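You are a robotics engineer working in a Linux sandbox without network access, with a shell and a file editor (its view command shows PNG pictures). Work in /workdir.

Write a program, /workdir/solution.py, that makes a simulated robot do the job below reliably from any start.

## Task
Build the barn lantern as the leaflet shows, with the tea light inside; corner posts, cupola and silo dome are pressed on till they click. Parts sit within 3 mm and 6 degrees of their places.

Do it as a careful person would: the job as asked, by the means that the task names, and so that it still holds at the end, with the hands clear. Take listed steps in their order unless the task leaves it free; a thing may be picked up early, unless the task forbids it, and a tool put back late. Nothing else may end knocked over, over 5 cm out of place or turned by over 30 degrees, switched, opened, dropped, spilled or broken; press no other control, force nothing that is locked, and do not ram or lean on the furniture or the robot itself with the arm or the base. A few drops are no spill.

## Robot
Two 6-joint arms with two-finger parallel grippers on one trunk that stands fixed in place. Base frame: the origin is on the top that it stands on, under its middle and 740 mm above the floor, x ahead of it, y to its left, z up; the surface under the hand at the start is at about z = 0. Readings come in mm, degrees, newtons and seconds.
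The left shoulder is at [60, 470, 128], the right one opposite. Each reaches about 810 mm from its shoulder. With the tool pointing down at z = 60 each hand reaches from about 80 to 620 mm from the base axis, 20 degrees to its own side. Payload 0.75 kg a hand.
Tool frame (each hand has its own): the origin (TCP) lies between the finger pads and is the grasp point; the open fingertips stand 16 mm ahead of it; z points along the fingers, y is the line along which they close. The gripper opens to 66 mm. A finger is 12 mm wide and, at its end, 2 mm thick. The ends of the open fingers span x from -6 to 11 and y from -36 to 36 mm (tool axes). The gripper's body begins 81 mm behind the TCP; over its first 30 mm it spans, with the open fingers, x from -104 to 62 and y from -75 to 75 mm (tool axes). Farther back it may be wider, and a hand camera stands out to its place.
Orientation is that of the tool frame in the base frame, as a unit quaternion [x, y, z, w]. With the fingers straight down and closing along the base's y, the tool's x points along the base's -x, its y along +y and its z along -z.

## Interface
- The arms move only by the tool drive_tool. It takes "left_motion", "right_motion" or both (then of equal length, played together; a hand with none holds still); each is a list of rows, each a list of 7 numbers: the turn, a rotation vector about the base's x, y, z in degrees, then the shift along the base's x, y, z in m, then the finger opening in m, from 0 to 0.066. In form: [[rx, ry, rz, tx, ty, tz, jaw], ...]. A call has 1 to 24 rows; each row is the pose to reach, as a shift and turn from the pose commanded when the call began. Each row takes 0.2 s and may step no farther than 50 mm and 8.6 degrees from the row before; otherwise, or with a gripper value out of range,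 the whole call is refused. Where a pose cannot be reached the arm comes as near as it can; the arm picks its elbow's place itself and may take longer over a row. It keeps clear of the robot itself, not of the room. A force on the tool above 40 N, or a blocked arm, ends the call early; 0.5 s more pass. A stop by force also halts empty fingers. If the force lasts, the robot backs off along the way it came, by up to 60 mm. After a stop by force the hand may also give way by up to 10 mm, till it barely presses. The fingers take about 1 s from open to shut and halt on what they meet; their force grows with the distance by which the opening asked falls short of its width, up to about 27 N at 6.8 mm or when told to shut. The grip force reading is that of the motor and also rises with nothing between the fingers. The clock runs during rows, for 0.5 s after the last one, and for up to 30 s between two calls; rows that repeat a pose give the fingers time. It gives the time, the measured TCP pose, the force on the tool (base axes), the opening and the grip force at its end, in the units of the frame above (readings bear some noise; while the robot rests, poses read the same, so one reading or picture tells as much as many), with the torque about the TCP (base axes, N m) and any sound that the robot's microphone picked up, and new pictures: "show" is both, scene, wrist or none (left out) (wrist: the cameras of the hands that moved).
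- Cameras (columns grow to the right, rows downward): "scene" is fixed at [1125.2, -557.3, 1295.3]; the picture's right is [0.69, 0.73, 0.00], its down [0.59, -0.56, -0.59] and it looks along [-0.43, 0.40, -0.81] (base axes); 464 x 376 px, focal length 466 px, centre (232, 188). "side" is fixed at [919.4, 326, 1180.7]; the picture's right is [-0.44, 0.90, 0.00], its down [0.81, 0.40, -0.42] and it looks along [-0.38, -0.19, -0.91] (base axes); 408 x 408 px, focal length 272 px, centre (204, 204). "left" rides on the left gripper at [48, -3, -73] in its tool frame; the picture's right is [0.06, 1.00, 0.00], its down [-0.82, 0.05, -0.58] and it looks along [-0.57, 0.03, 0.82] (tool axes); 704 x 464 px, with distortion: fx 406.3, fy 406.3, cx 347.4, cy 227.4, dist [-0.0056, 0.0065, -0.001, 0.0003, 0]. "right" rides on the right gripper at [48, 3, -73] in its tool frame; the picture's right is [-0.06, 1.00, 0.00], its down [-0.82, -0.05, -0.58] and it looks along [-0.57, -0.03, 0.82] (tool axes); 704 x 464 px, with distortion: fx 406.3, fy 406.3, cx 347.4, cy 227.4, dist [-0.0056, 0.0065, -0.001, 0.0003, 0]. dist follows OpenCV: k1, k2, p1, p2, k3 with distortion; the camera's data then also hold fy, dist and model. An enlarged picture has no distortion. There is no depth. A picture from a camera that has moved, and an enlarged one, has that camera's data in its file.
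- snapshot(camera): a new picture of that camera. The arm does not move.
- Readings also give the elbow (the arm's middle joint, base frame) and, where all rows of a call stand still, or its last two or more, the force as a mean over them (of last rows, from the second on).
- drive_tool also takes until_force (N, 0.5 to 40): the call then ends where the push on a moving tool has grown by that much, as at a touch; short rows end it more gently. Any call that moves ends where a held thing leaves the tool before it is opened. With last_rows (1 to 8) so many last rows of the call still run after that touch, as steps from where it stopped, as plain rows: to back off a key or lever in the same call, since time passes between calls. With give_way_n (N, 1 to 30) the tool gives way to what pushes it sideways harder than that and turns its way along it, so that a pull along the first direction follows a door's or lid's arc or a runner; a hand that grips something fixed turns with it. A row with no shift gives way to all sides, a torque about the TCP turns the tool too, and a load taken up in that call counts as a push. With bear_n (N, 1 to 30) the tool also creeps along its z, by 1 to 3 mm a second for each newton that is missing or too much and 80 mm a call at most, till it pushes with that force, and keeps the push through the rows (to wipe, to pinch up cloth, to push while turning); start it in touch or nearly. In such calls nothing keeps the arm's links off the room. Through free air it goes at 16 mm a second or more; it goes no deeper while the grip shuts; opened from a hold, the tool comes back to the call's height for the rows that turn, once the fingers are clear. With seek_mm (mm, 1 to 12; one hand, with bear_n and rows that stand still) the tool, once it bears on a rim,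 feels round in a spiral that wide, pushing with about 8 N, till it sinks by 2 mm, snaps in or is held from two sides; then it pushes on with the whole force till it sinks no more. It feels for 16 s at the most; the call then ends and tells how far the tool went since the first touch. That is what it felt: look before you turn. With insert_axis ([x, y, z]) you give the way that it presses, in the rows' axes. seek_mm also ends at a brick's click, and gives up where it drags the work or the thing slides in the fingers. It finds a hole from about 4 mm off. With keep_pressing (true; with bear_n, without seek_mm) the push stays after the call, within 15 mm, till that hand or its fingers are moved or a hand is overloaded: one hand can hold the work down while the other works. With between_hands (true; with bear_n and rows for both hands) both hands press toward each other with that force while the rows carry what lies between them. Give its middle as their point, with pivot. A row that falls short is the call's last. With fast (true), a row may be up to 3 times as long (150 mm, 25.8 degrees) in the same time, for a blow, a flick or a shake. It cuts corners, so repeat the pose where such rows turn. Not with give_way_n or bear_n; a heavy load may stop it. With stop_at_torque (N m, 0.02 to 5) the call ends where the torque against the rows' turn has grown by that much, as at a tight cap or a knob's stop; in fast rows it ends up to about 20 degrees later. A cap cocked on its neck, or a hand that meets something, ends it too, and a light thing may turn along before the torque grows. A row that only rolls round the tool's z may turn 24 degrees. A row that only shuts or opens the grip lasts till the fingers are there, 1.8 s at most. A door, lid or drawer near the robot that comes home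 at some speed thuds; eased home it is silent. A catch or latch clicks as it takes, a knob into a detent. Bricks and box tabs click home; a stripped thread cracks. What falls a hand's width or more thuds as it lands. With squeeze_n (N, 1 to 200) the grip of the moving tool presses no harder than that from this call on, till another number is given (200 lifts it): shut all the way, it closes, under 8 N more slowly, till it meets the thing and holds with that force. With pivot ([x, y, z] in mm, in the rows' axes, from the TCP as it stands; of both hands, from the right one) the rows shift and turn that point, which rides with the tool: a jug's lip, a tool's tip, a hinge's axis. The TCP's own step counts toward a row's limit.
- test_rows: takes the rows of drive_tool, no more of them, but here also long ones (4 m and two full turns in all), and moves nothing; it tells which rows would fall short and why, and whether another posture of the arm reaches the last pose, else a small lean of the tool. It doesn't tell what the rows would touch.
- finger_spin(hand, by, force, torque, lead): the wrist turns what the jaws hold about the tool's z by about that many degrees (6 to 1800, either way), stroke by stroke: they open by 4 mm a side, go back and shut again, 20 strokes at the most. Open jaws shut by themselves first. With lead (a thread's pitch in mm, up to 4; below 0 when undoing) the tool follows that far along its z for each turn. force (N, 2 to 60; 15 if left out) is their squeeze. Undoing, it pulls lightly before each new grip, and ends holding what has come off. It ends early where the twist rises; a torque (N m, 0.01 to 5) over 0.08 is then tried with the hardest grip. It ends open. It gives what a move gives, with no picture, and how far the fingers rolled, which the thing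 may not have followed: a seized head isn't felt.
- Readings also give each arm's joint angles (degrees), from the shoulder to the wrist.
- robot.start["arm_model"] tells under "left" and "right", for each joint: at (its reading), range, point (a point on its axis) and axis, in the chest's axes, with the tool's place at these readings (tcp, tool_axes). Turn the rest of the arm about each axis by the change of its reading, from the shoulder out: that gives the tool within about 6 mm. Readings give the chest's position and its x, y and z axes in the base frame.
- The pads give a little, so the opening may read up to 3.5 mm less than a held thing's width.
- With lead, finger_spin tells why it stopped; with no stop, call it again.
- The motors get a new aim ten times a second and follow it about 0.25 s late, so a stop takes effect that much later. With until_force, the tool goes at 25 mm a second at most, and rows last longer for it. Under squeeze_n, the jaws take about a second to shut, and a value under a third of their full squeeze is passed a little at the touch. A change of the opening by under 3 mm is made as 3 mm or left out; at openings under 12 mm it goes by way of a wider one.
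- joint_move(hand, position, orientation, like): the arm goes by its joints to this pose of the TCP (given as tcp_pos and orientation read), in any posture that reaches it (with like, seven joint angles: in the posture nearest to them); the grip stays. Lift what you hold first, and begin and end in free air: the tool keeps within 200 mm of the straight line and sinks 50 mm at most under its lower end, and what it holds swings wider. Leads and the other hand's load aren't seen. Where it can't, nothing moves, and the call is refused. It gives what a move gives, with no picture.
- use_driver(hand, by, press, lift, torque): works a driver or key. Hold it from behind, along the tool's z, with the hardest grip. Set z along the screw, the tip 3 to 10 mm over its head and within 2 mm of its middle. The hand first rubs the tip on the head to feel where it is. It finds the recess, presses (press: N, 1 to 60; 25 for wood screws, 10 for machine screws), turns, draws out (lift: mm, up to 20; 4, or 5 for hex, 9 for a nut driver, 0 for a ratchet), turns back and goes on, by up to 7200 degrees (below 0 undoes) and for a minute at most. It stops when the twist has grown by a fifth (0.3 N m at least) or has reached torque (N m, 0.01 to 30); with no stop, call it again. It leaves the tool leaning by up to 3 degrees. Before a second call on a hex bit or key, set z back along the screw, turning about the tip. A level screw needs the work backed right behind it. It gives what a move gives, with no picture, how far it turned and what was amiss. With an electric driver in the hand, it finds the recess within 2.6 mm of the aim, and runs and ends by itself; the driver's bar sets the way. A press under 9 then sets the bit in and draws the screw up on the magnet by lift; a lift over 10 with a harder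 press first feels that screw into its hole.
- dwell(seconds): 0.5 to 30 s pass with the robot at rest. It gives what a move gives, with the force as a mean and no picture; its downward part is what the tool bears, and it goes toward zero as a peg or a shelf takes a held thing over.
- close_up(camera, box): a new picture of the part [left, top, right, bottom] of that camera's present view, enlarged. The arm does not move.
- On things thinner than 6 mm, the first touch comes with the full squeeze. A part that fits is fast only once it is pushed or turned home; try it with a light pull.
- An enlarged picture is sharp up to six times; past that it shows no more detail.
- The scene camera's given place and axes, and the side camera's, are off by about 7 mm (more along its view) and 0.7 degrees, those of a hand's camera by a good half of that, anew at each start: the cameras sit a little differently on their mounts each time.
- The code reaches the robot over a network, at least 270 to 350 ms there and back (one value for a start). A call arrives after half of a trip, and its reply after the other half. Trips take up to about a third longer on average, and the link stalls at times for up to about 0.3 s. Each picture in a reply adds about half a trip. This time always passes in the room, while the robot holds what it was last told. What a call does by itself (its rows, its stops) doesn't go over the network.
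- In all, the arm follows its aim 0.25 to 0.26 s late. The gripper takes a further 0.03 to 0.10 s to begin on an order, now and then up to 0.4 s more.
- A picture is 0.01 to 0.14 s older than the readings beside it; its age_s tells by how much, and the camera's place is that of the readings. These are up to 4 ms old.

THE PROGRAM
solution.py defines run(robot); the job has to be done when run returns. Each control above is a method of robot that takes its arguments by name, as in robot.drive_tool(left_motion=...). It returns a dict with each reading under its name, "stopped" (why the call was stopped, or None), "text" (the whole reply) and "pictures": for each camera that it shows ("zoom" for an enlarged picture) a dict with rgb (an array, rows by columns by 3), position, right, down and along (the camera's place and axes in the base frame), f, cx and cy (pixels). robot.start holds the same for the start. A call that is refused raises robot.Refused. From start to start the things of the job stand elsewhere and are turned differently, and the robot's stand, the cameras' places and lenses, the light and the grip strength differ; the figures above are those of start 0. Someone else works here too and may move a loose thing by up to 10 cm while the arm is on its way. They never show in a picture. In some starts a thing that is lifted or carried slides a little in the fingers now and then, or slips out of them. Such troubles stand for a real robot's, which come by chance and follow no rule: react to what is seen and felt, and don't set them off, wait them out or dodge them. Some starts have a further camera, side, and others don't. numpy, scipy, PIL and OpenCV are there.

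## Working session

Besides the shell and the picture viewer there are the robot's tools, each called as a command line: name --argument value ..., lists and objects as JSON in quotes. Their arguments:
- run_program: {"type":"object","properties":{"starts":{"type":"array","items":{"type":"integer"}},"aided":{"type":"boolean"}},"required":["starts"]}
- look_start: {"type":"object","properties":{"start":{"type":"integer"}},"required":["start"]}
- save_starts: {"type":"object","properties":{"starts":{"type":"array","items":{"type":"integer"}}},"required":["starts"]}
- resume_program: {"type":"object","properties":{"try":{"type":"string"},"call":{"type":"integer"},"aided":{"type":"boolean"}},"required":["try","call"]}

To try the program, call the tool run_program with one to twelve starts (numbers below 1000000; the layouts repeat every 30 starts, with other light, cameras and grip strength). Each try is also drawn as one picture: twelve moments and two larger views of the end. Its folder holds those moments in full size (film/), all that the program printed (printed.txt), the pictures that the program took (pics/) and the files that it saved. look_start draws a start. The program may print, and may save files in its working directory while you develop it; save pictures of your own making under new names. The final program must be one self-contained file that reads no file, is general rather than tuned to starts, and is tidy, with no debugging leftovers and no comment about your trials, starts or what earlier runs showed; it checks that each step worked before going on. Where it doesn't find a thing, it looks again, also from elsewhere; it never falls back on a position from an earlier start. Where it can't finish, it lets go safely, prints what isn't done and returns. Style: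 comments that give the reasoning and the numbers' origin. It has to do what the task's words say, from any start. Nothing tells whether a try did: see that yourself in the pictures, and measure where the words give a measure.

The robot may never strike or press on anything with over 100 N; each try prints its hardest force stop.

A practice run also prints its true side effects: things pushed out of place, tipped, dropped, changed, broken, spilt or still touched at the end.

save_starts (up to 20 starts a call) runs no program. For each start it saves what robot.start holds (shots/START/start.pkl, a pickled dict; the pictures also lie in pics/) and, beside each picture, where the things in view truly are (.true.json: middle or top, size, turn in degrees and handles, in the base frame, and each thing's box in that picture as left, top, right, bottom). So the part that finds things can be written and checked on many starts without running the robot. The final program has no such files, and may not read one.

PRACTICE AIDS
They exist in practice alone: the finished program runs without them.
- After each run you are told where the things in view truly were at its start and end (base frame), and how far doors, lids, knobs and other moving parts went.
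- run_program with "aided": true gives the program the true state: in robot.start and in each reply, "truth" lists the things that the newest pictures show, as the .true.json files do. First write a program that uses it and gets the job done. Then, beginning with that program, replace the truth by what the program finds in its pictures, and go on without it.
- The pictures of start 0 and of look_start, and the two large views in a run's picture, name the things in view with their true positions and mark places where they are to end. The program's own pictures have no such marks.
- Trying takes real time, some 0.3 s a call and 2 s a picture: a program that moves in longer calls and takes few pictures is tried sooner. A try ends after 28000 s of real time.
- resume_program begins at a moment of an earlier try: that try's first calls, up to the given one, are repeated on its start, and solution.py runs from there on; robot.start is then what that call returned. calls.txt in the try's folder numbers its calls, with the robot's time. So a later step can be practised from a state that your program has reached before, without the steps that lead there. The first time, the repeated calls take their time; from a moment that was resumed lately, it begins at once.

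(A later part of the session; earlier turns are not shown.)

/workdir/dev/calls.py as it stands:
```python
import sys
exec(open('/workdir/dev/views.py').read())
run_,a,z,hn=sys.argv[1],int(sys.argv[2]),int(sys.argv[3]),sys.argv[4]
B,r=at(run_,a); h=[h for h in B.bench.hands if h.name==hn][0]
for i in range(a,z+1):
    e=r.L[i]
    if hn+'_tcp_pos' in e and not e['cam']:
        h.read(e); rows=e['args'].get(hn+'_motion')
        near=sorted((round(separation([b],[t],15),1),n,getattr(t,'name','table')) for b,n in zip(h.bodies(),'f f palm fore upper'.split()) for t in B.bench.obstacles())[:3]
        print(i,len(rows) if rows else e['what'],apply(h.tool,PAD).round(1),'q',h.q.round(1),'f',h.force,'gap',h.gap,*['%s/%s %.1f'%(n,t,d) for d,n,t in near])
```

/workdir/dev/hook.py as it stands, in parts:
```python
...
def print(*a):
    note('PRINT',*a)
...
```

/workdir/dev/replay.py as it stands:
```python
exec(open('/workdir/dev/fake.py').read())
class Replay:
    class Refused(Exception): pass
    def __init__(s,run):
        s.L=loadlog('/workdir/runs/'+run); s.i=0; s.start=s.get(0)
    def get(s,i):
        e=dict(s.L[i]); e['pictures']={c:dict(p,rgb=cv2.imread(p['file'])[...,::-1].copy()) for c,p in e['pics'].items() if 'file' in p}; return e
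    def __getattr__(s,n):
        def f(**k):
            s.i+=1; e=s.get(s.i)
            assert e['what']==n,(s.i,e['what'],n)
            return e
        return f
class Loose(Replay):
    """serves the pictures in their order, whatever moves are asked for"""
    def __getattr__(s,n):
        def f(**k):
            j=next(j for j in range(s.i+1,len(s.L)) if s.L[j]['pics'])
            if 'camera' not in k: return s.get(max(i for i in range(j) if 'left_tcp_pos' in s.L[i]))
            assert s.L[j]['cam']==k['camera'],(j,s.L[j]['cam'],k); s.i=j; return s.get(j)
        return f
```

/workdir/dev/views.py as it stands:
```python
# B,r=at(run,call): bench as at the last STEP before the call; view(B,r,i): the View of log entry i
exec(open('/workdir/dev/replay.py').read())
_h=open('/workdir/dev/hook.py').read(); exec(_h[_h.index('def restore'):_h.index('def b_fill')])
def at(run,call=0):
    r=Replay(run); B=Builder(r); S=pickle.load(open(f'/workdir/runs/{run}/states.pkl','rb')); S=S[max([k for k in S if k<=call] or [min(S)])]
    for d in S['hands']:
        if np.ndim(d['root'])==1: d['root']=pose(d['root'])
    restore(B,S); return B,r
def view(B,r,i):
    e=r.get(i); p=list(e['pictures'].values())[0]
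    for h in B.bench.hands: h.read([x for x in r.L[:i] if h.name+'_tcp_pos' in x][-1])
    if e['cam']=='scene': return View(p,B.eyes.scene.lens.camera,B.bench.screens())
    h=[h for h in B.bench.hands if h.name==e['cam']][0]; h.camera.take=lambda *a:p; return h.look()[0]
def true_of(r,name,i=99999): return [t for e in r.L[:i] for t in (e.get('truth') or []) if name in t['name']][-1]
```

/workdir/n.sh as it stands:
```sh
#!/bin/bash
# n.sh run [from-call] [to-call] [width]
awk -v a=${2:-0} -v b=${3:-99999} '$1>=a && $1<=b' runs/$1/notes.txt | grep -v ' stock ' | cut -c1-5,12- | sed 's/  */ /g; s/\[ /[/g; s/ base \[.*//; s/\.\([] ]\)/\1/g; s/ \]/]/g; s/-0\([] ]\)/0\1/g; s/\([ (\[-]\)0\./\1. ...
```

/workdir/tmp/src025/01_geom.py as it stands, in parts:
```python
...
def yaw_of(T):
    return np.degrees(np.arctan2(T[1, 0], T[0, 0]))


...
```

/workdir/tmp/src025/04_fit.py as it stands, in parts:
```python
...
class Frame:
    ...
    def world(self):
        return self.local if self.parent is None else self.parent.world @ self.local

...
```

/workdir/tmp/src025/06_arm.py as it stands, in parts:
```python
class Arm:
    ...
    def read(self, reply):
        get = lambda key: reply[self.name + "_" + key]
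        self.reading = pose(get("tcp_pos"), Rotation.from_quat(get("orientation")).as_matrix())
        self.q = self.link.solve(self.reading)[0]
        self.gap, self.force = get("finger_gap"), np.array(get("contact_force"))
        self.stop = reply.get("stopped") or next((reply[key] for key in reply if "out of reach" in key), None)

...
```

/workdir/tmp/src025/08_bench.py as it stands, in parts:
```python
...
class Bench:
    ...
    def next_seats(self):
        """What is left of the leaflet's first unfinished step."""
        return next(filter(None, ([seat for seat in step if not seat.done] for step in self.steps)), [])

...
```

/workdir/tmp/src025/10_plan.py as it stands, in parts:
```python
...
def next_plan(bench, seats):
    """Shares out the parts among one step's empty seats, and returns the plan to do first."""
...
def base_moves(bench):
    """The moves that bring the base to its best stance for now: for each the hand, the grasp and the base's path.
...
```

run_program --starts '[31,38,34,39,41,43,44,45,47,48]' --aided true

```text
start 31: the program ran to its end; ended at 2178 s after 1200 calls; force stops 0; side effects: none; picture: runs/025_start31/film.png
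truly, at the start (base frame, mm): barn yard base middle [533.0, -11.0, 7.0], turned 94.0 degrees; led tea light middle [685.0, -313.0, 23.0], turned -44.0 degrees; barn side wall middle [561.0, -219.0, 40.0], turned 91.0 degrees; barn side wall middle [548.0, 195.0, 40.0], turned 93.0 degrees; barn door wall middle [523.0, -346.0, 60.0], turned 91.0 degrees; barn rear wall middle [501.0, 319.0, 60.0], turned 93.0 degrees; barn roof middle [448.0, -241.0, 43.0], turned 91.0 degrees; fish weather vane middle [368.0, 97.0, 15.0], turned 151.0 degrees; barn silo middle [446.0, 293.0, 58.0], turned -18.0 degrees; picket fence middle [473.0, 186.0, 28.0], turned 93.0 degrees; barn corner post middle [634.0, -377.0, 45.0], turned 91.0 degrees; barn corner post middle [609.0, 358.0, 45.0], turned 93.0 degrees; barn corner post middle [633.0, -322.0, 45.0], turned 91.0 degrees; barn corner post middle [612.0, 303.0, 45.0], turned 93.0 degrees; barn cupola middle [344.0, 289.0, 14.0], turned -73.0 degrees; silo dome middle [667.0, 149.0, 18.0], turned -118.0 degrees
truly, at the end (base frame, mm): barn yard base middle [407.0, -33.0, 7.0], turned 97.0 degrees; led tea light middle [411.0, -61.0, 24.0], turned 83.0 degrees; barn side wall middle [416.0, -102.0, 47.0], turned 7.0 degrees; barn side wall middle [405.0, -19.0, 47.0], turned -173.0 degrees; barn door wall middle [456.0, -56.0, 67.0], turned -83.0 degrees; barn rear wall middle [365.0, -67.0, 67.0], turned -83.0 degrees; barn roof middle [411.0, -61.0, 107.0], turned -83.0 degrees; fish weather vane middle [411.0, -61.0, 173.0], turned 96.0 degrees; barn silo middle [379.0, 26.0, 55.0], turned 14.0 degrees; picket fence middle [448.0, 34.0, 25.0], turned 96.0 degrees; barn corner post middle [369.0, -108.0, 42.0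], turned 96.0 degrees; barn corner post middle [360.0, -25.0, 42.0], turned 6.0 degrees; barn corner post middle [461.0, -97.0, 42.0], turned -173.0 degrees; barn corner post middle [451.0, -14.0, 42.0], turned 7.0 degrees; barn cupola middle [411.0, -61.0, 152.0], turned 52.0 degrees; silo dome middle [379.0, 26.0, 109.0], turned 125.0 degrees
seats 15 setbacks 0
cpu 239 wall 3011

start 38: the program did not end by itself; ended at 259 s after 104 calls; force stops 0; side effects: none; picture: runs/025_start38/film.png
truly, at the start (base frame, mm): barn yard base middle [436.0, 150.0, 7.0], turned -2.0 degrees; led tea light middle [571.0, -38.0, 27.0], turned -28.0 degrees; barn side wall middle [533.0, -65.0, 40.0], turned 93.0 degrees; barn side wall middle [472.0, 358.0, 40.0], turned 100.0 degrees; barn door wall middle [499.0, -194.0, 60.0], turned 93.0 degrees; barn rear wall middle [411.0, 476.0, 60.0], turned 100.0 degrees; barn roof middle [421.0, -91.0, 43.0], turned 93.0 degrees; fish weather vane middle [282.0, 331.0, 15.0], turned -16.0 degrees; barn silo middle [352.0, 486.0, 58.0], turned 48.0 degrees; picket fence middle [399.0, 340.0, 28.0], turned 100.0 degrees; barn corner post middle [611.0, -222.0, 45.0], turned 93.0 degrees; barn corner post middle [513.0, 527.0, 45.0], turned 100.0 degrees; barn corner post middle [608.0, -167.0, 45.0], turned 93.0 degrees; barn corner post middle [523.0, 473.0, 45.0], turned 100.0 degrees; barn cupola middle [286.0, 286.0, 14.0], turned 152.0 degrees; silo dome middle [576.0, 299.0, 17.0], turned -25.0 degrees
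truly, at the end (base frame, mm): barn yard base middle [436.0, 150.0, 7.0], turned -2.0 degrees; led tea light middle [571.0, -38.0, 27.0], turned -28.0 degrees; barn side wall middle [533.0, -65.0, 40.0], turned 93.0 degrees; barn side wall middle [472.0, 358.0, 40.0], turned 100.0 degrees; barn door wall middle [499.0, -194.0, 60.0], turned 93.0 degrees; barn rear wall middle [411.0, 476.0, 60.0], turned 100.0 degrees; barn roof middle [421.0, -91.0, 43.0], turned 93.0 degrees; fish weather vane middle [282.0, 331.0, 15.0], turned -16.0 degrees; barn silo middle [352.0, 486.0, 58.0], turned 48.0 degrees; picket fence middle [399.0, 340.0, 28.0], turned 100.0 degrees; barn corner post middle [611.0, -222.0, 45.0], turned 93.0 degrees; barn corner post middle [513.0, 527.0, 45.0], turned 100.0 degrees; barn corner post middle [608.0, -167.0, 45.0], turned 93.0 degrees; barn corner post middle [523.0, 473.0, 45.0], turned 100.0 degrees; barn cupola middle [286.0, 286.0, 14.0], turned 152.0 degrees; silo dome middle [576.0, 299.0, 17.0], turned -25.0 degrees

start 34: the program ran to its end; ended at 2035 s after 1164 calls; force stops 0; side effects: none; picture: runs/025_start34/film.png
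truly, at the start (base frame, mm): barn yard base middle [544.0, -41.0, 7.0], turned -114.0 degrees; led tea light middle [543.0, -283.0, 27.0], turned -9.0 degrees; barn side wall middle [467.0, -253.0, 40.0], turned 96.0 degrees; barn side wall middle [530.0, 171.0, 40.0], turned 84.0 degrees; barn door wall middle [442.0, -384.0, 60.0], turned 96.0 degrees; barn rear wall middle [505.0, 302.0, 60.0], turned 84.0 degrees; barn roof middle [369.0, -256.0, 43.0], turned -92.0 degrees; fish weather vane middle [353.0, 109.0, 15.0], turned 162.0 degrees; barn silo middle [427.0, 376.0, 58.0], turned -105.0 degrees; picket fence middle [455.0, 175.0, 28.0], turned 84.0 degrees; barn corner post middle [555.0, -404.0, 45.0], turned 96.0 degrees; barn corner post middle [618.0, 322.0, 45.0], turned 84.0 degrees; barn corner post middle [548.0, -350.0, 45.0], turned 96.0 degrees; barn corner post middle [612.0, 267.0, 45.0], turned 84.0 degrees; barn cupola middle [362.0, 207.0, 22.0], turned 116.0 degrees; silo dome middle [629.0, 185.0, 20.0], turned -93.0 degrees
truly, at the end (base frame, mm): barn yard base middle [423.0, -1.0, 7.0], turned 70.0 degrees; led tea light middle [413.0, -28.0, 24.0], turned -41.0 degrees; barn side wall middle [399.0, -67.0, 47.0], turned 160.0 degrees; barn side wall middle [428.0, 11.0, 47.0], turned 160.0 degrees; barn door wall middle [457.0, -43.0, 67.0], turned 70.0 degrees; barn rear wall middle [370.0, -12.0, 67.0], turned -110.0 degrees; barn roof middle [413.0, -28.0, 107.0], turned 70.0 degrees; fish weather vane middle [413.0, -27.0, 173.0], turned 70.0 degrees; barn silo middle [424.0, 65.0, 55.0], turned -57.0 degrees; picket fence middle [489.0, 41.0, 25.0], turned 69.0 degrees; barn corner post middle [471.0, -4.0, 42.0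], turned -110.0 degrees; barn corner post middle [384.0, 28.0, 42.0], turned -20.0 degrees; barn corner post middle [442.0, -83.0, 42.0], turned 70.0 degrees; barn corner post middle [356.0, -51.0, 42.0], turned -20.0 degrees; barn cupola middle [413.0, -28.0, 152.0], turned 64.0 degrees; silo dome middle [424.0, 65.0, 109.0], turned -123.0 degrees
seats 15 setbacks 0
cpu 211 wall 2871

start 39: the program ran to its end; ended at 1957 s after 1123 calls; force stops 0; side effects: none; picture: runs/025_start39/film.png
truly, at the start (base frame, mm): barn yard base middle [460.0, -55.0, 7.0], turned 172.0 degrees; led tea light middle [542.0, -240.0, 27.0], turned -147.0 degrees; barn side wall middle [468.0, -228.0, 40.0], turned 84.0 degrees; barn side wall middle [551.0, 177.0, 40.0], turned 80.0 degrees; barn door wall middle [414.0, -350.0, 60.0], turned 84.0 degrees; barn rear wall middle [534.0, 309.0, 60.0], turned 80.0 degrees; barn roof middle [321.0, -367.0, 38.0], turned 88.0 degrees; fish weather vane middle [353.0, 318.0, 15.0], turned 164.0 degrees; barn silo middle [418.0, 388.0, 58.0], turned 80.0 degrees; picket fence middle [476.0, 185.0, 28.0], turned 80.0 degrees; barn corner post middle [520.0, -394.0, 45.0], turned 84.0 degrees; barn corner post middle [648.0, 323.0, 45.0], turned 80.0 degrees; barn corner post middle [526.0, -340.0, 45.0], turned 84.0 degrees; barn corner post middle [638.0, 268.0, 45.0], turned 80.0 degrees; barn cupola middle [390.0, 173.0, 22.0], turned 35.0 degrees; silo dome middle [665.0, 134.0, 17.0], turned 150.0 degrees
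truly, at the end (base frame, mm): barn yard base middle [357.0, 17.0, 7.0], turned 85.0 degrees; led tea light middle [356.0, -11.0, 24.0], turned -73.0 degrees; barn side wall middle [352.0, -53.0, 47.0], turned 175.0 degrees; barn side wall middle [358.0, 30.0, 47.0], turned 175.0 degrees; barn door wall middle [401.0, -15.0, 67.0], turned -95.0 degrees; barn rear wall middle [309.0, -7.0, 67.0], turned -95.0 degrees; barn roof middle [356.0, -11.0, 107.0], turned -95.0 degrees; fish weather vane middle [356.0, -11.0, 173.0], turned 85.0 degrees; barn silo middle [341.0, 80.0, 55.0], turned 124.0 degrees; picket fence middle [410.0, 74.0, 25.0], turned 86.0 degrees; barn corner post middle [398.0, -57.0, 42.0], turned -5.0 degrees; barn corner post middle [313.0, 34.0, 42.0], turned -5.0 degrees; barn corner post middle [306.0, -49.0, 42.0], turned 86.0 degrees; barn corner post middle [404.0, 27.0, 42.0], turned -5.0 degrees; barn cupola middle [356.0, -11.0, 152.0], turned 103.0 degrees; silo dome middle [341.0, 80.0, 109.0], turned 34.0 degrees
seats 15 setbacks 0
cpu 203 wall 2738

start 41: the program ran to its end; ended at 2012 s after 1140 calls; force stops 0; side effects: none; picture: runs/025_start41/film.png
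truly, at the start (base frame, mm): barn yard base middle [477.0, 26.0, 7.0], turned -22.0 degrees; led tea light middle [574.0, -134.0, 27.0], turned 23.0 degrees; barn side wall middle [516.0, -184.0, 40.0], turned 80.0 degrees; barn side wall middle [557.0, 207.0, 40.0], turned 84.0 degrees; barn door wall middle [455.0, -303.0, 60.0], turned 80.0 degrees; barn rear wall middle [532.0, 337.0, 60.0], turned 84.0 degrees; barn roof middle [401.0, -185.0, 43.0], turned 80.0 degrees; fish weather vane middle [415.0, 178.0, 23.0], turned 11.0 degrees; barn silo middle [433.0, 340.0, 58.0], turned -112.0 degrees; picket fence middle [482.0, 210.0, 28.0], turned 84.0 degrees; barn corner post middle [558.0, -354.0, 45.0], turned 80.0 degrees; barn corner post middle [645.0, 358.0, 45.0], turned 84.0 degrees; barn corner post middle [567.0, -299.0, 45.0], turned 80.0 degrees; barn corner post middle [639.0, 303.0, 45.0], turned 84.0 degrees; barn cupola middle [354.0, 265.0, 14.0], turned -162.0 degrees; silo dome middle [657.0, 193.0, 20.0], turned 14.0 degrees
truly, at the end (base frame, mm): barn yard base middle [399.0, 26.0, 7.0], turned 84.0 degrees; led tea light middle [396.0, -1.0, 24.0], turned 45.0 degrees; barn side wall middle [391.0, -44.0, 47.0], turned -6.0 degrees; barn side wall middle [401.0, 40.0, 47.0], turned 174.0 degrees; barn door wall middle [442.0, -7.0, 67.0], turned 84.0 degrees; barn rear wall middle [351.0, 3.0, 67.0], turned 84.0 degrees; barn roof middle [396.0, -2.0, 107.0], turned -96.0 degrees; fish weather vane middle [396.0, -2.0, 173.0], turned 83.0 degrees; barn silo middle [384.0, 89.0, 55.0], turned 166.0 degrees; picket fence middle [454.0, 82.0, 25.0], turned 83.0 degrees; barn corner post middle [437.0, -49.0, 42.0], turned -96.0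 degrees; barn corner post middle [355.0, 45.0, 42.0], turned 84.0 degrees; barn corner post middle [346.0, -38.0, 42.0], turned 174.0 degrees; barn corner post middle [446.0, 35.0, 42.0], turned 84.0 degrees; barn cupola middle [396.0, -2.0, 152.0], turned -156.0 degrees; silo dome middle [384.0, 89.0, 109.0], turned -131.0 degrees
seats 15 setbacks 0
cpu 203 wall 2802

start 43: the program ran to its end; ended at 2179 s after 1242 calls; force stops 0; side effects: none; picture: runs/025_start43/film.png
truly, at the start (base frame, mm): barn yard base middle [569.0, 92.0, 7.0], turned 174.0 degrees; led tea light middle [475.0, -77.0, 23.0], turned 6.0 degrees; barn side wall middle [576.0, -137.0, 40.0], turned 100.0 degrees; barn side wall middle [535.0, 272.0, 40.0], turned 95.0 degrees; barn door wall middle [560.0, -269.0, 60.0], turned 100.0 degrees; barn rear wall middle [484.0, 395.0, 60.0], turned 95.0 degrees; barn roof middle [469.0, -177.0, 43.0], turned 100.0 degrees; fish weather vane middle [287.0, 348.0, 15.0], turned 70.0 degrees; barn silo middle [387.0, 363.0, 58.0], turned -96.0 degrees; picket fence middle [460.0, 261.0, 28.0], turned 95.0 degrees; barn corner post middle [674.0, -282.0, 45.0], turned 100.0 degrees; barn corner post middle [591.0, 437.0, 45.0], turned 95.0 degrees; barn corner post middle [664.0, -228.0, 45.0], turned 100.0 degrees; barn corner post middle [596.0, 383.0, 45.0], turned 95.0 degrees; barn cupola middle [351.0, 225.0, 14.0], turned 98.0 degrees; silo dome middle [652.0, 330.0, 17.0], turned 120.0 degrees
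truly, at the end (base frame, mm): barn yard base middle [392.0, 12.0, 7.0], turned 98.0 degrees; led tea light middle [396.0, -15.0, 24.0], turned 66.0 degrees; barn side wall middle [402.0, -57.0, 47.0], turned 8.0 degrees; barn side wall middle [390.0, 26.0, 47.0], turned 8.0 degrees; barn door wall middle [442.0, -10.0, 67.0], turned 98.0 degrees; barn rear wall middle [351.0, -23.0, 67.0], turned 98.0 degrees; barn roof middle [396.0, -16.0, 107.0], turned 98.0 degrees; fish weather vane middle [396.0, -16.0, 173.0], turned 97.0 degrees; barn silo middle [362.0, 70.0, 55.0], turned -37.0 degrees; picket fence middle [431.0, 80.0, 25.0], turned -82.0 degrees; barn corner post middle [356.0, -64.0, 42.0], turned -172.0 degrees; barn corner post middle [345.0, 19.0, 42.0], turned -82.0 degrees; barn corner post middle [448.0, -51.0, 42.0], turned -172.0 degrees; barn corner post middle [436.0, 32.0, 42.0], turned 98.0 degrees; barn cupola middle [396.0, -16.0, 152.0], turned 84.0 degrees; silo dome middle [362.0, 70.0, 109.0], turned 49.0 degrees
seats 15 setbacks 0
cpu 228 wall 2973

start 44: the program ran to its end; ended at 2186 s after 1164 calls; force stops 0; side effects: none; picture: runs/025_start44/film.png
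truly, at the start (base frame, mm): barn yard base middle [559.0, -57.0, 7.0], turned -164.0 degrees; led tea light middle [584.0, -231.0, 27.0], turned -4.0 degrees; barn side wall middle [488.0, -265.0, 40.0], turned 84.0 degrees; barn side wall middle [579.0, 142.0, 40.0], turned 84.0 degrees; barn door wall middle [436.0, -388.0, 60.0], turned 84.0 degrees; barn rear wall middle [553.0, 273.0, 60.0], turned 84.0 degrees; barn roof middle [334.0, -384.0, 43.0], turned -134.0 degrees; fish weather vane middle [432.0, 97.0, 23.0], turned -3.0 degrees; barn silo middle [490.0, 331.0, 58.0], turned -177.0 degrees; picket fence middle [504.0, 145.0, 28.0], turned 84.0 degrees; barn corner post middle [542.0, -431.0, 45.0], turned 84.0 degrees; barn corner post middle [666.0, 294.0, 45.0], turned 84.0 degrees; barn corner post middle [547.0, -377.0, 45.0], turned 84.0 degrees; barn corner post middle [660.0, 239.0, 45.0], turned 84.0 degrees; barn cupola middle [350.0, 250.0, 14.0], turned -62.0 degrees; silo dome middle [647.0, 164.0, 20.0], turned 63.0 degrees
truly, at the end (base frame, mm): barn yard base middle [421.0, -62.0, 7.0], turned 77.0 degrees; led tea light middle [413.0, -90.0, 24.0], turned 126.0 degrees; barn side wall middle [424.0, -49.0, 47.0], turned 166.0 degrees; barn side wall middle [405.0, -130.0, 47.0], turned -13.0 degrees; barn door wall middle [458.0, -100.0, 67.0], turned 77.0 degrees; barn rear wall middle [369.0, -79.0, 67.0], turned 77.0 degrees; barn roof middle [414.0, -90.0, 107.0], turned -103.0 degrees; fish weather vane middle [414.0, -90.0, 173.0], turned 77.0 degrees; barn silo middle [413.0, 3.0, 55.0], turned -35.0 degrees; picket fence middle [482.0, -13.0, 25.0], turned 76.0 degrees; barn corner post middle [379.0, -38.0, 42.0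], turned 167.0 degrees; barn corner post middle [449.0, -141.0, 42.0], turned 167.0 degrees; barn corner post middle [469.0, -59.0, 42.0], turned -13.0 degrees; barn corner post middle [359.0, -119.0, 42.0], turned 166.0 degrees; barn cupola middle [414.0, -90.0, 152.0], turned 107.0 degrees; silo dome middle [413.0, 3.0, 109.0], turned -47.0 degrees
seats 15 setbacks 0
cpu 318 wall 3007

start 45: the program ran to its end; ended at 2028 s after 1133 calls; force stops 0; side effects: none; picture: runs/025_start45/film.png
truly, at the start (base frame, mm): barn yard base middle [557.0, 171.0, 7.0], turned -176.0 degrees; led tea light middle [630.0, -62.0, 27.0], turned 73.0 degrees; barn side wall middle [536.0, -71.0, 40.0], turned 111.0 degrees; barn side wall middle [506.0, 361.0, 40.0], turned 96.0 degrees; barn door wall middle [544.0, -204.0, 60.0], turned 111.0 degrees; barn rear wall middle [453.0, 483.0, 60.0], turned 96.0 degrees; barn roof middle [424.0, -90.0, 38.0], turned 114.0 degrees; fish weather vane middle [277.0, 436.0, 15.0], turned 174.0 degrees; barn silo middle [370.0, 493.0, 58.0], turned 63.0 degrees; picket fence middle [432.0, 348.0, 28.0], turned 96.0 degrees; barn corner post middle [658.0, -196.0, 45.0], turned 111.0 degrees; barn corner post middle [559.0, 527.0, 45.0], turned 96.0 degrees; barn corner post middle [639.0, -144.0, 45.0], turned 111.0 degrees; barn corner post middle [565.0, 473.0, 45.0], turned 96.0 degrees; barn cupola middle [340.0, 324.0, 22.0], turned 9.0 degrees; silo dome middle [606.0, 366.0, 20.0], turned 71.0 degrees
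truly, at the end (base frame, mm): barn yard base middle [418.0, 104.0, 7.0], turned 50.0 degrees; led tea light middle [401.0, 83.0, 24.0], turned 114.0 degrees; barn side wall middle [373.0, 50.0, 47.0], turned 140.0 degrees; barn side wall middle [428.0, 115.0, 47.0], turned -40.0 degrees; barn door wall middle [436.0, 54.0, 67.0], turned 50.0 degrees; barn rear wall middle [365.0, 113.0, 67.0], turned 50.0 degrees; barn roof middle [400.0, 84.0, 107.0], turned 50.0 degrees; fish weather vane middle [400.0, 84.0, 173.0], turned 50.0 degrees; barn silo middle [442.0, 166.0, 55.0], turned 3.0 degrees; picket fence middle [494.0, 121.0, 25.0], turned 50.0 degrees; barn corner post middle [338.0, 80.0, 42.0], turned 140.0 degrees; barn corner post middle [462.0, 86.0, 42.0], turned -40.0 degrees; barn corner post middle [408.0, 21.0, 42.0], turned 140.0 degrees; barn corner post middle [392.0, 145.0, 42.0], turned -40.0 degrees; barn cupola middle [400.0, 84.0, 152.0], turned 41.0 degrees; silo dome middle [442.0, 166.0, 109.0], turned 37.0 degrees
seats 15 setbacks 0
cpu 267 wall 2861

start 47: the program ran to its end; ended at 2400 s after 1304 calls; force stops 0; side effects: none; picture: runs/025_start47/film.png
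truly, at the start (base frame, mm): barn yard base middle [565.0, -60.0, 7.0], turned 14.0 degrees; led tea light middle [602.0, -361.0, 23.0], turned -133.0 degrees; barn side wall middle [493.0, -245.0, 40.0], turned 83.0 degrees; barn side wall middle [563.0, 174.0, 40.0], turned 81.0 degrees; barn door wall middle [437.0, -366.0, 60.0], turned 83.0 degrees; barn rear wall middle [544.0, 306.0, 60.0], turned 81.0 degrees; barn roof middle [378.0, -251.0, 43.0], turned 83.0 degrees; fish weather vane middle [422.0, 156.0, 23.0], turned 83.0 degrees; barn silo middle [588.0, 264.0, 58.0], turned -39.0 degrees; picket fence middle [489.0, 181.0, 28.0], turned 81.0 degrees; barn corner post middle [542.0, -413.0, 45.0], turned 83.0 degrees; barn corner post middle [658.0, 321.0, 45.0], turned 81.0 degrees; barn corner post middle [549.0, -358.0, 45.0], turned 83.0 degrees; barn corner post middle [649.0, 267.0, 45.0], turned 81.0 degrees; barn cupola middle [376.0, 231.0, 14.0], turned 56.0 degrees; silo dome middle [645.0, 170.0, 20.0], turned 121.0 degrees
truly, at the end (base frame, mm): barn yard base middle [387.0, -3.0, 7.0], turned 73.0 degrees; led tea light middle [379.0, -30.0, 24.0], turned -57.0 degrees; barn side wall middle [366.0, -70.0, 47.0], turned 163.0 degrees; barn side wall middle [391.0, 10.0, 47.0], turned 163.0 degrees; barn door wall middle [423.0, -44.0, 67.0], turned 73.0 degrees; barn rear wall middle [335.0, -17.0, 67.0], turned -107.0 degrees; barn roof middle [379.0, -30.0, 107.0], turned -107.0 degrees; fish weather vane middle [380.0, -30.0, 173.0], turned 73.0 degrees; barn silo middle [384.0, 62.0, 55.0], turned -63.0 degrees; picket fence middle [451.0, 42.0, 25.0], turned 73.0 degrees; barn corner post middle [410.0, -83.0, 42.0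], turned 162.0 degrees; barn corner post middle [347.0, 24.0, 42.0], turned -17.0 degrees; barn corner post middle [322.0, -56.0, 42.0], turned 73.0 degrees; barn corner post middle [435.0, -3.0, 42.0], turned 75.0 degrees; barn cupola middle [379.0, -30.0, 152.0], turned 52.0 degrees; silo dome middle [384.0, 62.0, 109.0], turned 83.0 degrees
seats 15 setbacks 0
cpu 222 wall 3297

start 48: the program ran to its end; ended at 2067 s after 1023 calls; force stops 0; side effects: none; picture: runs/025_start48/film.png
truly, at the start (base frame, mm): barn yard base middle [479.0, 117.0, 7.0], turned -71.0 degrees; led tea light middle [608.0, -96.0, 27.0], turned -147.0 degrees; barn side wall middle [500.0, -79.0, 40.0], turned 96.0 degrees; barn side wall middle [475.0, 341.0, 40.0], turned 92.0 degrees; barn door wall middle [474.0, -209.0, 60.0], turned 96.0 degrees; barn rear wall middle [430.0, 466.0, 60.0], turned 92.0 degrees; barn roof middle [390.0, -111.0, 43.0], turned 96.0 degrees; fish weather vane middle [252.0, 458.0, 15.0], turned 155.0 degrees; barn silo middle [509.0, 405.0, 58.0], turned 3.0 degrees; picket fence middle [400.0, 333.0, 28.0], turned 92.0 degrees; barn corner post middle [587.0, -230.0, 45.0], turned 96.0 degrees; barn corner post middle [538.0, 504.0, 45.0], turned 92.0 degrees; barn corner post middle [581.0, -175.0, 45.0], turned 96.0 degrees; barn corner post middle [541.0, 449.0, 45.0], turned 92.0 degrees; barn cupola middle [270.0, 333.0, 14.0], turned -6.0 degrees; silo dome middle [591.0, 286.0, 18.0], turned 123.0 degrees
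truly, at the end (base frame, mm): barn yard base middle [358.0, 89.0, 7.0], turned 93.0 degrees; led tea light middle [360.0, 62.0, 24.0], turned -73.0 degrees; barn side wall middle [363.0, 19.0, 47.0], turned 3.0 degrees; barn side wall middle [358.0, 103.0, 47.0], turned -177.0 degrees; barn door wall middle [405.0, 64.0, 67.0], turned -87.0 degrees; barn rear wall middle [314.0, 59.0, 67.0], turned 93.0 degrees; barn roof middle [358.0, 61.0, 107.0], turned 93.0 degrees; fish weather vane middle [252.0, 458.0, 15.0], turned 155.0 degrees; barn silo middle [509.0, 405.0, 58.0], turned 3.0 degrees; picket fence middle [400.0, 332.0, 28.0], turned 92.0 degrees; barn corner post middle [316.0, 17.0, 42.0], turned -177.0 degrees; barn corner post middle [312.0, 100.0, 42.0], turned -178.0 degrees; barn corner post middle [408.0, 22.0, 42.0], turned -177.0 degrees; barn corner post middle [404.0, 105.0, 42.0], turned 3.0 degrees; barn cupola middle [270.0, 333.0, 14.0], turned -6.0 degrees; silo dome middle [591.0, 286.0, 18.0], turned 124.0 degrees
seats 10 setbacks 10
cpu 365 wall 2812
```

```bash
cd /workdir; ls runs/025_start38 | head -20; cat runs/025_start38/printed.txt | tail; tail -3 runs/025_start38/calls.txt; cat runs/025_start38/notes.txt | cut -c1-200; echo; n=$(grep "DONE roof" runs/025_start48/notes.txt | awk '{print $1}'); ./n.sh 025_start48 $n 9999 170
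```

```text
calls.txt
film
film.png
log.pkl
notes.txt
ov_0102_vane.jpg
pics
printed.txt
solution.py
states.pkl
102 257.2 s close_up
103 257.8 s close_up
104 258.3 s close_up
  62  163.0 CAL None [1.9 0.8 1.4 0.8 1.  0.5 1.6 0.6 0.7 1.3 1.4 0.9 2.  0.6 0.7 0.9 0.6 0.8]
  95  211.5   locate roof 0.85 [421. -90.  43.] err [0.1 1.1 0.2] tilt 0/0
  95  211.5   locate silo 0.92 [352. 486.  57.] err [-0.4 -0.  -0.6] tilt 1/0
  95  211.5   locate vane 0.83 [282. 331.  15.] err [-0.5  0.2  0.3] tilt 1/0
  95  211.5   locate tea light 0.96 [572. -37.  27.] err [0.5 1.  0.3] tilt 1/0
  95  211.5   locate dome 0.89 [576. 302.  15.] err [-0.   3.2 -1.7] tilt 2/16
  95  211.5   locate cupola 0.89 [286. 287.  13.] err [ 0.4  0.6 -0.9] tilt 74/79
 102  256.4   gauge vane  ag 0.86 v4 t2 chg [ 0.2  0.3 -0.2 -0.5 -0.2 -0. ] err [-0.3  0.5  0.1] tilt 1/0
 102  256.4 stock tea light:err [0.5 1.  0.3] tilt 1/0 roof:err [0.1 1.1 0.2] tilt 0/0 cupola:err [ 0.4  0.6 -0.9] tilt 74/79 vane:err [-0.3  0.5  0.1] tilt 1/0 silo:err [-0.4 -0.  -0.6] tilt 1/0 dome
 102  256.4 STEP tea light 1

 830 gauge roof ag .92 v4 t2 chg [-2.3 .1 0 .2 .2 .1] err [3.4 -3.9 .1] tilt 0/0 seat [.1 1.5 -.4 -.1 0 0]
 830 DONE roof [.1 1.5 -.4 -.1 0 0]
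 830 STEP cupola 1
 839 gauge cupola ag .95 v4 t2 chg [-.3 -.3 .4 .8 1.7 .2] err [4.6 -3.9 -.2] tilt 77/77
 839 CARRY cupola left cost 4.23 slant 75 from [275 329 14] to [330 450 23] DETOUR
 846 PRINT Setback: something keeps the fingers from the cupola.
 848 STEP cupola 1
 858 gauge cupola ag .96 v4 t2 chg [0 -.2 -.3 -.2 -1.8 .5] err [4.6 -4 -.5] tilt 77/77
 858 CARRY cupola left cost 4.98 slant 75 from [275 329 14] to [255 400 15] DETOUR
 866 PRINT Setback: something keeps the fingers from the cupola.
 868 STEP cupola 1
 878 gauge cupola ag .96 v4 t2 chg [0 0 0 -.2 -1.5 .3] err [4.6 -4 -.5] tilt 77/77
 878 CARRY cupola left cost 4.95 slant 75 from [275 329 14] to [255 400 15] DETOUR
 886 PRINT Setback: something keeps the fingers from the cupola.
 888 STEP cupola 1
 898 gauge cupola ag .95 v4 t2 chg [-.2 0 0 -.1 -.6 .1] err [4.4 -4 -.4] tilt 77/77
 898 CARRY cupola left cost 4.76 slant 75 from [274 329 14] to [255 400 15] DETOUR
 905 PRINT Setback: something keeps the fingers from the cupola.
 907 STEP cupola 1
 917 gauge cupola ag .95 v4 t2 chg [.1 0 .1 .1 .5 -.1] err [4.5 -4 -.4] tilt 77/77
 917 CARRY cupola left cost 4.74 slant 75 from [275 329 14] to [255 400 15] DETOUR
 924 PRINT Setback: something keeps the fingers from the cupola.
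 926 STEP cupola 1
 936 gauge cupola ag .96 v4 t2 chg [-.2 0 -.1 0 .2 0] err [4.3 -4.1 -.4] tilt 77/77
 936 CARRY cupola left cost 4.78 slant 75 from [274 329 14] to [255 400 15] DETOUR
 943 PRINT Setback: something keeps the fingers from the cupola.
 945 STEP cupola 1
 955 gauge cupola ag .96 v4 t2 chg [.2 0 0 -.1 -1.4 .4] err [4.6 -4.1 -.5] tilt 77/77
 955 CARRY cupola left cost 4.98 slant 75 from [275 329 13] to [255 400 15] DETOUR
 962 PRINT Setback: something keeps the fingers from the cupola.
 964 STEP cupola 1
 974 gauge cupola ag .95 v4 t2 chg [0 .2 0 -.1 -1 .2] err [4.6 -3.9 -.5] tilt 77/77
 974 CARRY cupola left cost 4.94 slant 75 from [275 329 13] to [330 225 15] DETOUR
 982 PRINT Setback: something keeps the fingers from the cupola.
 984 STEP cupola 1
 994 gauge cupola ag .95 v4 t2 chg [0 -.2 .1 0 .4 -.1] err [4.6 -4 -.4] tilt 77/77
 994 CARRY cupola left cost 4.89 slant 75 from [275 329 14] to [255 400 15] DETOUR
1001 PRINT Setback: something keeps the fingers from the cupola.
1003 STEP cupola 1
1013 gauge cupola ag .95 v4 t2 chg [-.1 -.1 -.1 0 -.2 .1] err [4.5 -4.1 -.5] tilt 77/77
1013 CARRY cupola left cost 4.82 slant 75 from [274 329 14] to [255 400 15] DETOUR
1021 PRINT Setback: something keeps the fingers from the cupola.
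1023 PRINT Giving up: the cupola can't be fitted.
1023 PRINT Not done: a cupola is not in its place.
1023 PRINT Not done: a vane is not in its place.
1023 PRINT Not done: a silo is not in its place.
1023 PRINT Not done: a dome is not in its place.
1023 PRINT Not done: a fence is not in its place.
```

```bash
cd /workdir && export OMP_NUM_THREADS=1; python3 dev/calls.py 025_start48 839 848 left; python3 dev/calls.py 025_start48 858 868 left | tail -5; cat > tmp/m.py <<'E'
exec(open('/workdir/dev/views.py').read())
import resource,tracemalloc
B,r=at('025_start38',102); t=time.time()
print(B.bench.leaflet.world[:3,3],yaw_of(B.bench.leaflet.world))
rss=lambda:resource.getrusage(resource.RUSAGE_SELF).ru_maxrss//1024
print(rss())
p=next_plan(B.bench,B.bench.next_seats()); print(p.cost,rss(),time.time()-t)
M=base_moves(B.bench); print(len(M[0]),rss(),time.time()-t)
E
python3 tmp/m.py; cat runs/025_start38/printed.txt; ls -la runs/025_start38/ | head -12
```

```text
840 1 [274.8 410.1  59.2] q [ 16.9  -2.7 136.9 -35.4  75.3 108. ] f [-0.2  0.5  2.1] gap 45.1 f/base 15.0 f/base 15.0 f/cupola 15.0
841 22 [286.6 329.8  58.6] q [-29.6   1.  121.6  -2.4  72.9  70.6] f [-1.6  0.7  1.5] gap 45.1 f/base 15.0 f/base 15.0 f/cupola 15.0
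844 7 [281.5 331.7  33.1] q [-29.7   3.3 124.7  -2.6  67.8  70.8] f [ 1.1 -1.6  3.8] gap 45.1 f/cupola 10.5 f/cupola 14.1 f/base 15.0
845 6 [277.1 333.9  16.4] q [-29.7   4.6 127.1  -2.8  63.9  70.8] f [ 1.   1.3 14.1] gap 43.9 f/tray 0.9 f/cupola 7.1 f/table 7.5
846 1 [277.2 333.9  16.3] q [-29.7   4.6 127.2  -2.9  63.8  70.9] f [ 2.   0.8 18.1] gap 43.7 f/tray 0.9 f/cupola 6.9 f/table 7.4
847 24 [342.4 462.8 219.1] q [ -0.3 -12.4 102.7  -0.6  93.6  24.6] f [-0.6 -0.3 -5.2] gap 45.1 f/base 15.0 f/base 15.0 f/cupola 15.0
848 6 [333.8 514.  265.5] q [ 10.1 -15.1  96.3  -0.1  99.2  10.4] f [-0.1 -0.9 -5.1] gap 45.1 f/base 15.0 f/base 15.0 f/cupola 15.0
864 5 [277.2 333.7  16.3] q [-29.9   4.7 127.   -2.6  63.9  70.6] f [ 3.2 -0.8 17.2] gap 43.9 f/tray 0.8 f/cupola 6.5 f/table 7.3
865 1 [277.3 333.6  16.2] q [-29.8   4.7 127.1  -2.7  63.9  70.8] f [-0.5 -1.5 17.9] gap 43.7 f/tray 0.8 f/cupola 6.2 f/table 7.3
866 1 [277.3 333.4  16.1] q [-29.7   4.5 127.2  -2.9  63.6  70.5] f [ 1.6  1.  21. ] gap 43.7 f/tray 0.8 f/cupola 6.2 f/table 7.3
867 24 [349.6 472.2 231.2] q [  1.5 -12.9 100.8  -0.5  93.3  23. ] f [-0.1 -0.5 -4.3] gap 45.1 f/base 15.0 f/base 15.0 f/cupola 15.0
868 5 [331.  514.1 266.5] q [ 10.1 -15.8  96.8   0.   99.   10.1] f [-0.3  0.  -4.4] gap 45.1 f/base 15.0 f/base 15.0 f/cupola 15.0
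[247.82 154.84   0.  ] 10.095547886595519
120
8.128845620365908 125 2.020556688308716
1 1459 38.758119344711304
total 2272
drwxr-xr-x  4 agent agent    4096 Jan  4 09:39 .
drwxr-xr-x 88 agent agent    4096 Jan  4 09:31 ..
-rw-r--r--  1 agent agent    2142 Jan  1  1970 calls.txt
drwxr-xr-x  2 agent agent    4096 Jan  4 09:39 film
-rw-r--r--  1 agent agent 1539017 Jan  1  1970 film.png
-rw-r--r--  1 agent agent  423792 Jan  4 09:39 log.pkl
-rw-r--r--  1 agent agent    1021 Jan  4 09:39 notes.txt
-rw-r--r--  1 agent agent  190629 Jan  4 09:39 ov_0102_vane.jpg
drwxr-xr-x  2 agent agent    4096 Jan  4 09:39 pics
-rw-r--r--  1 agent agent       0 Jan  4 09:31 printed.txt
-rw-r--r--  1 agent agent  127791 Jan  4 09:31 solution.py
```

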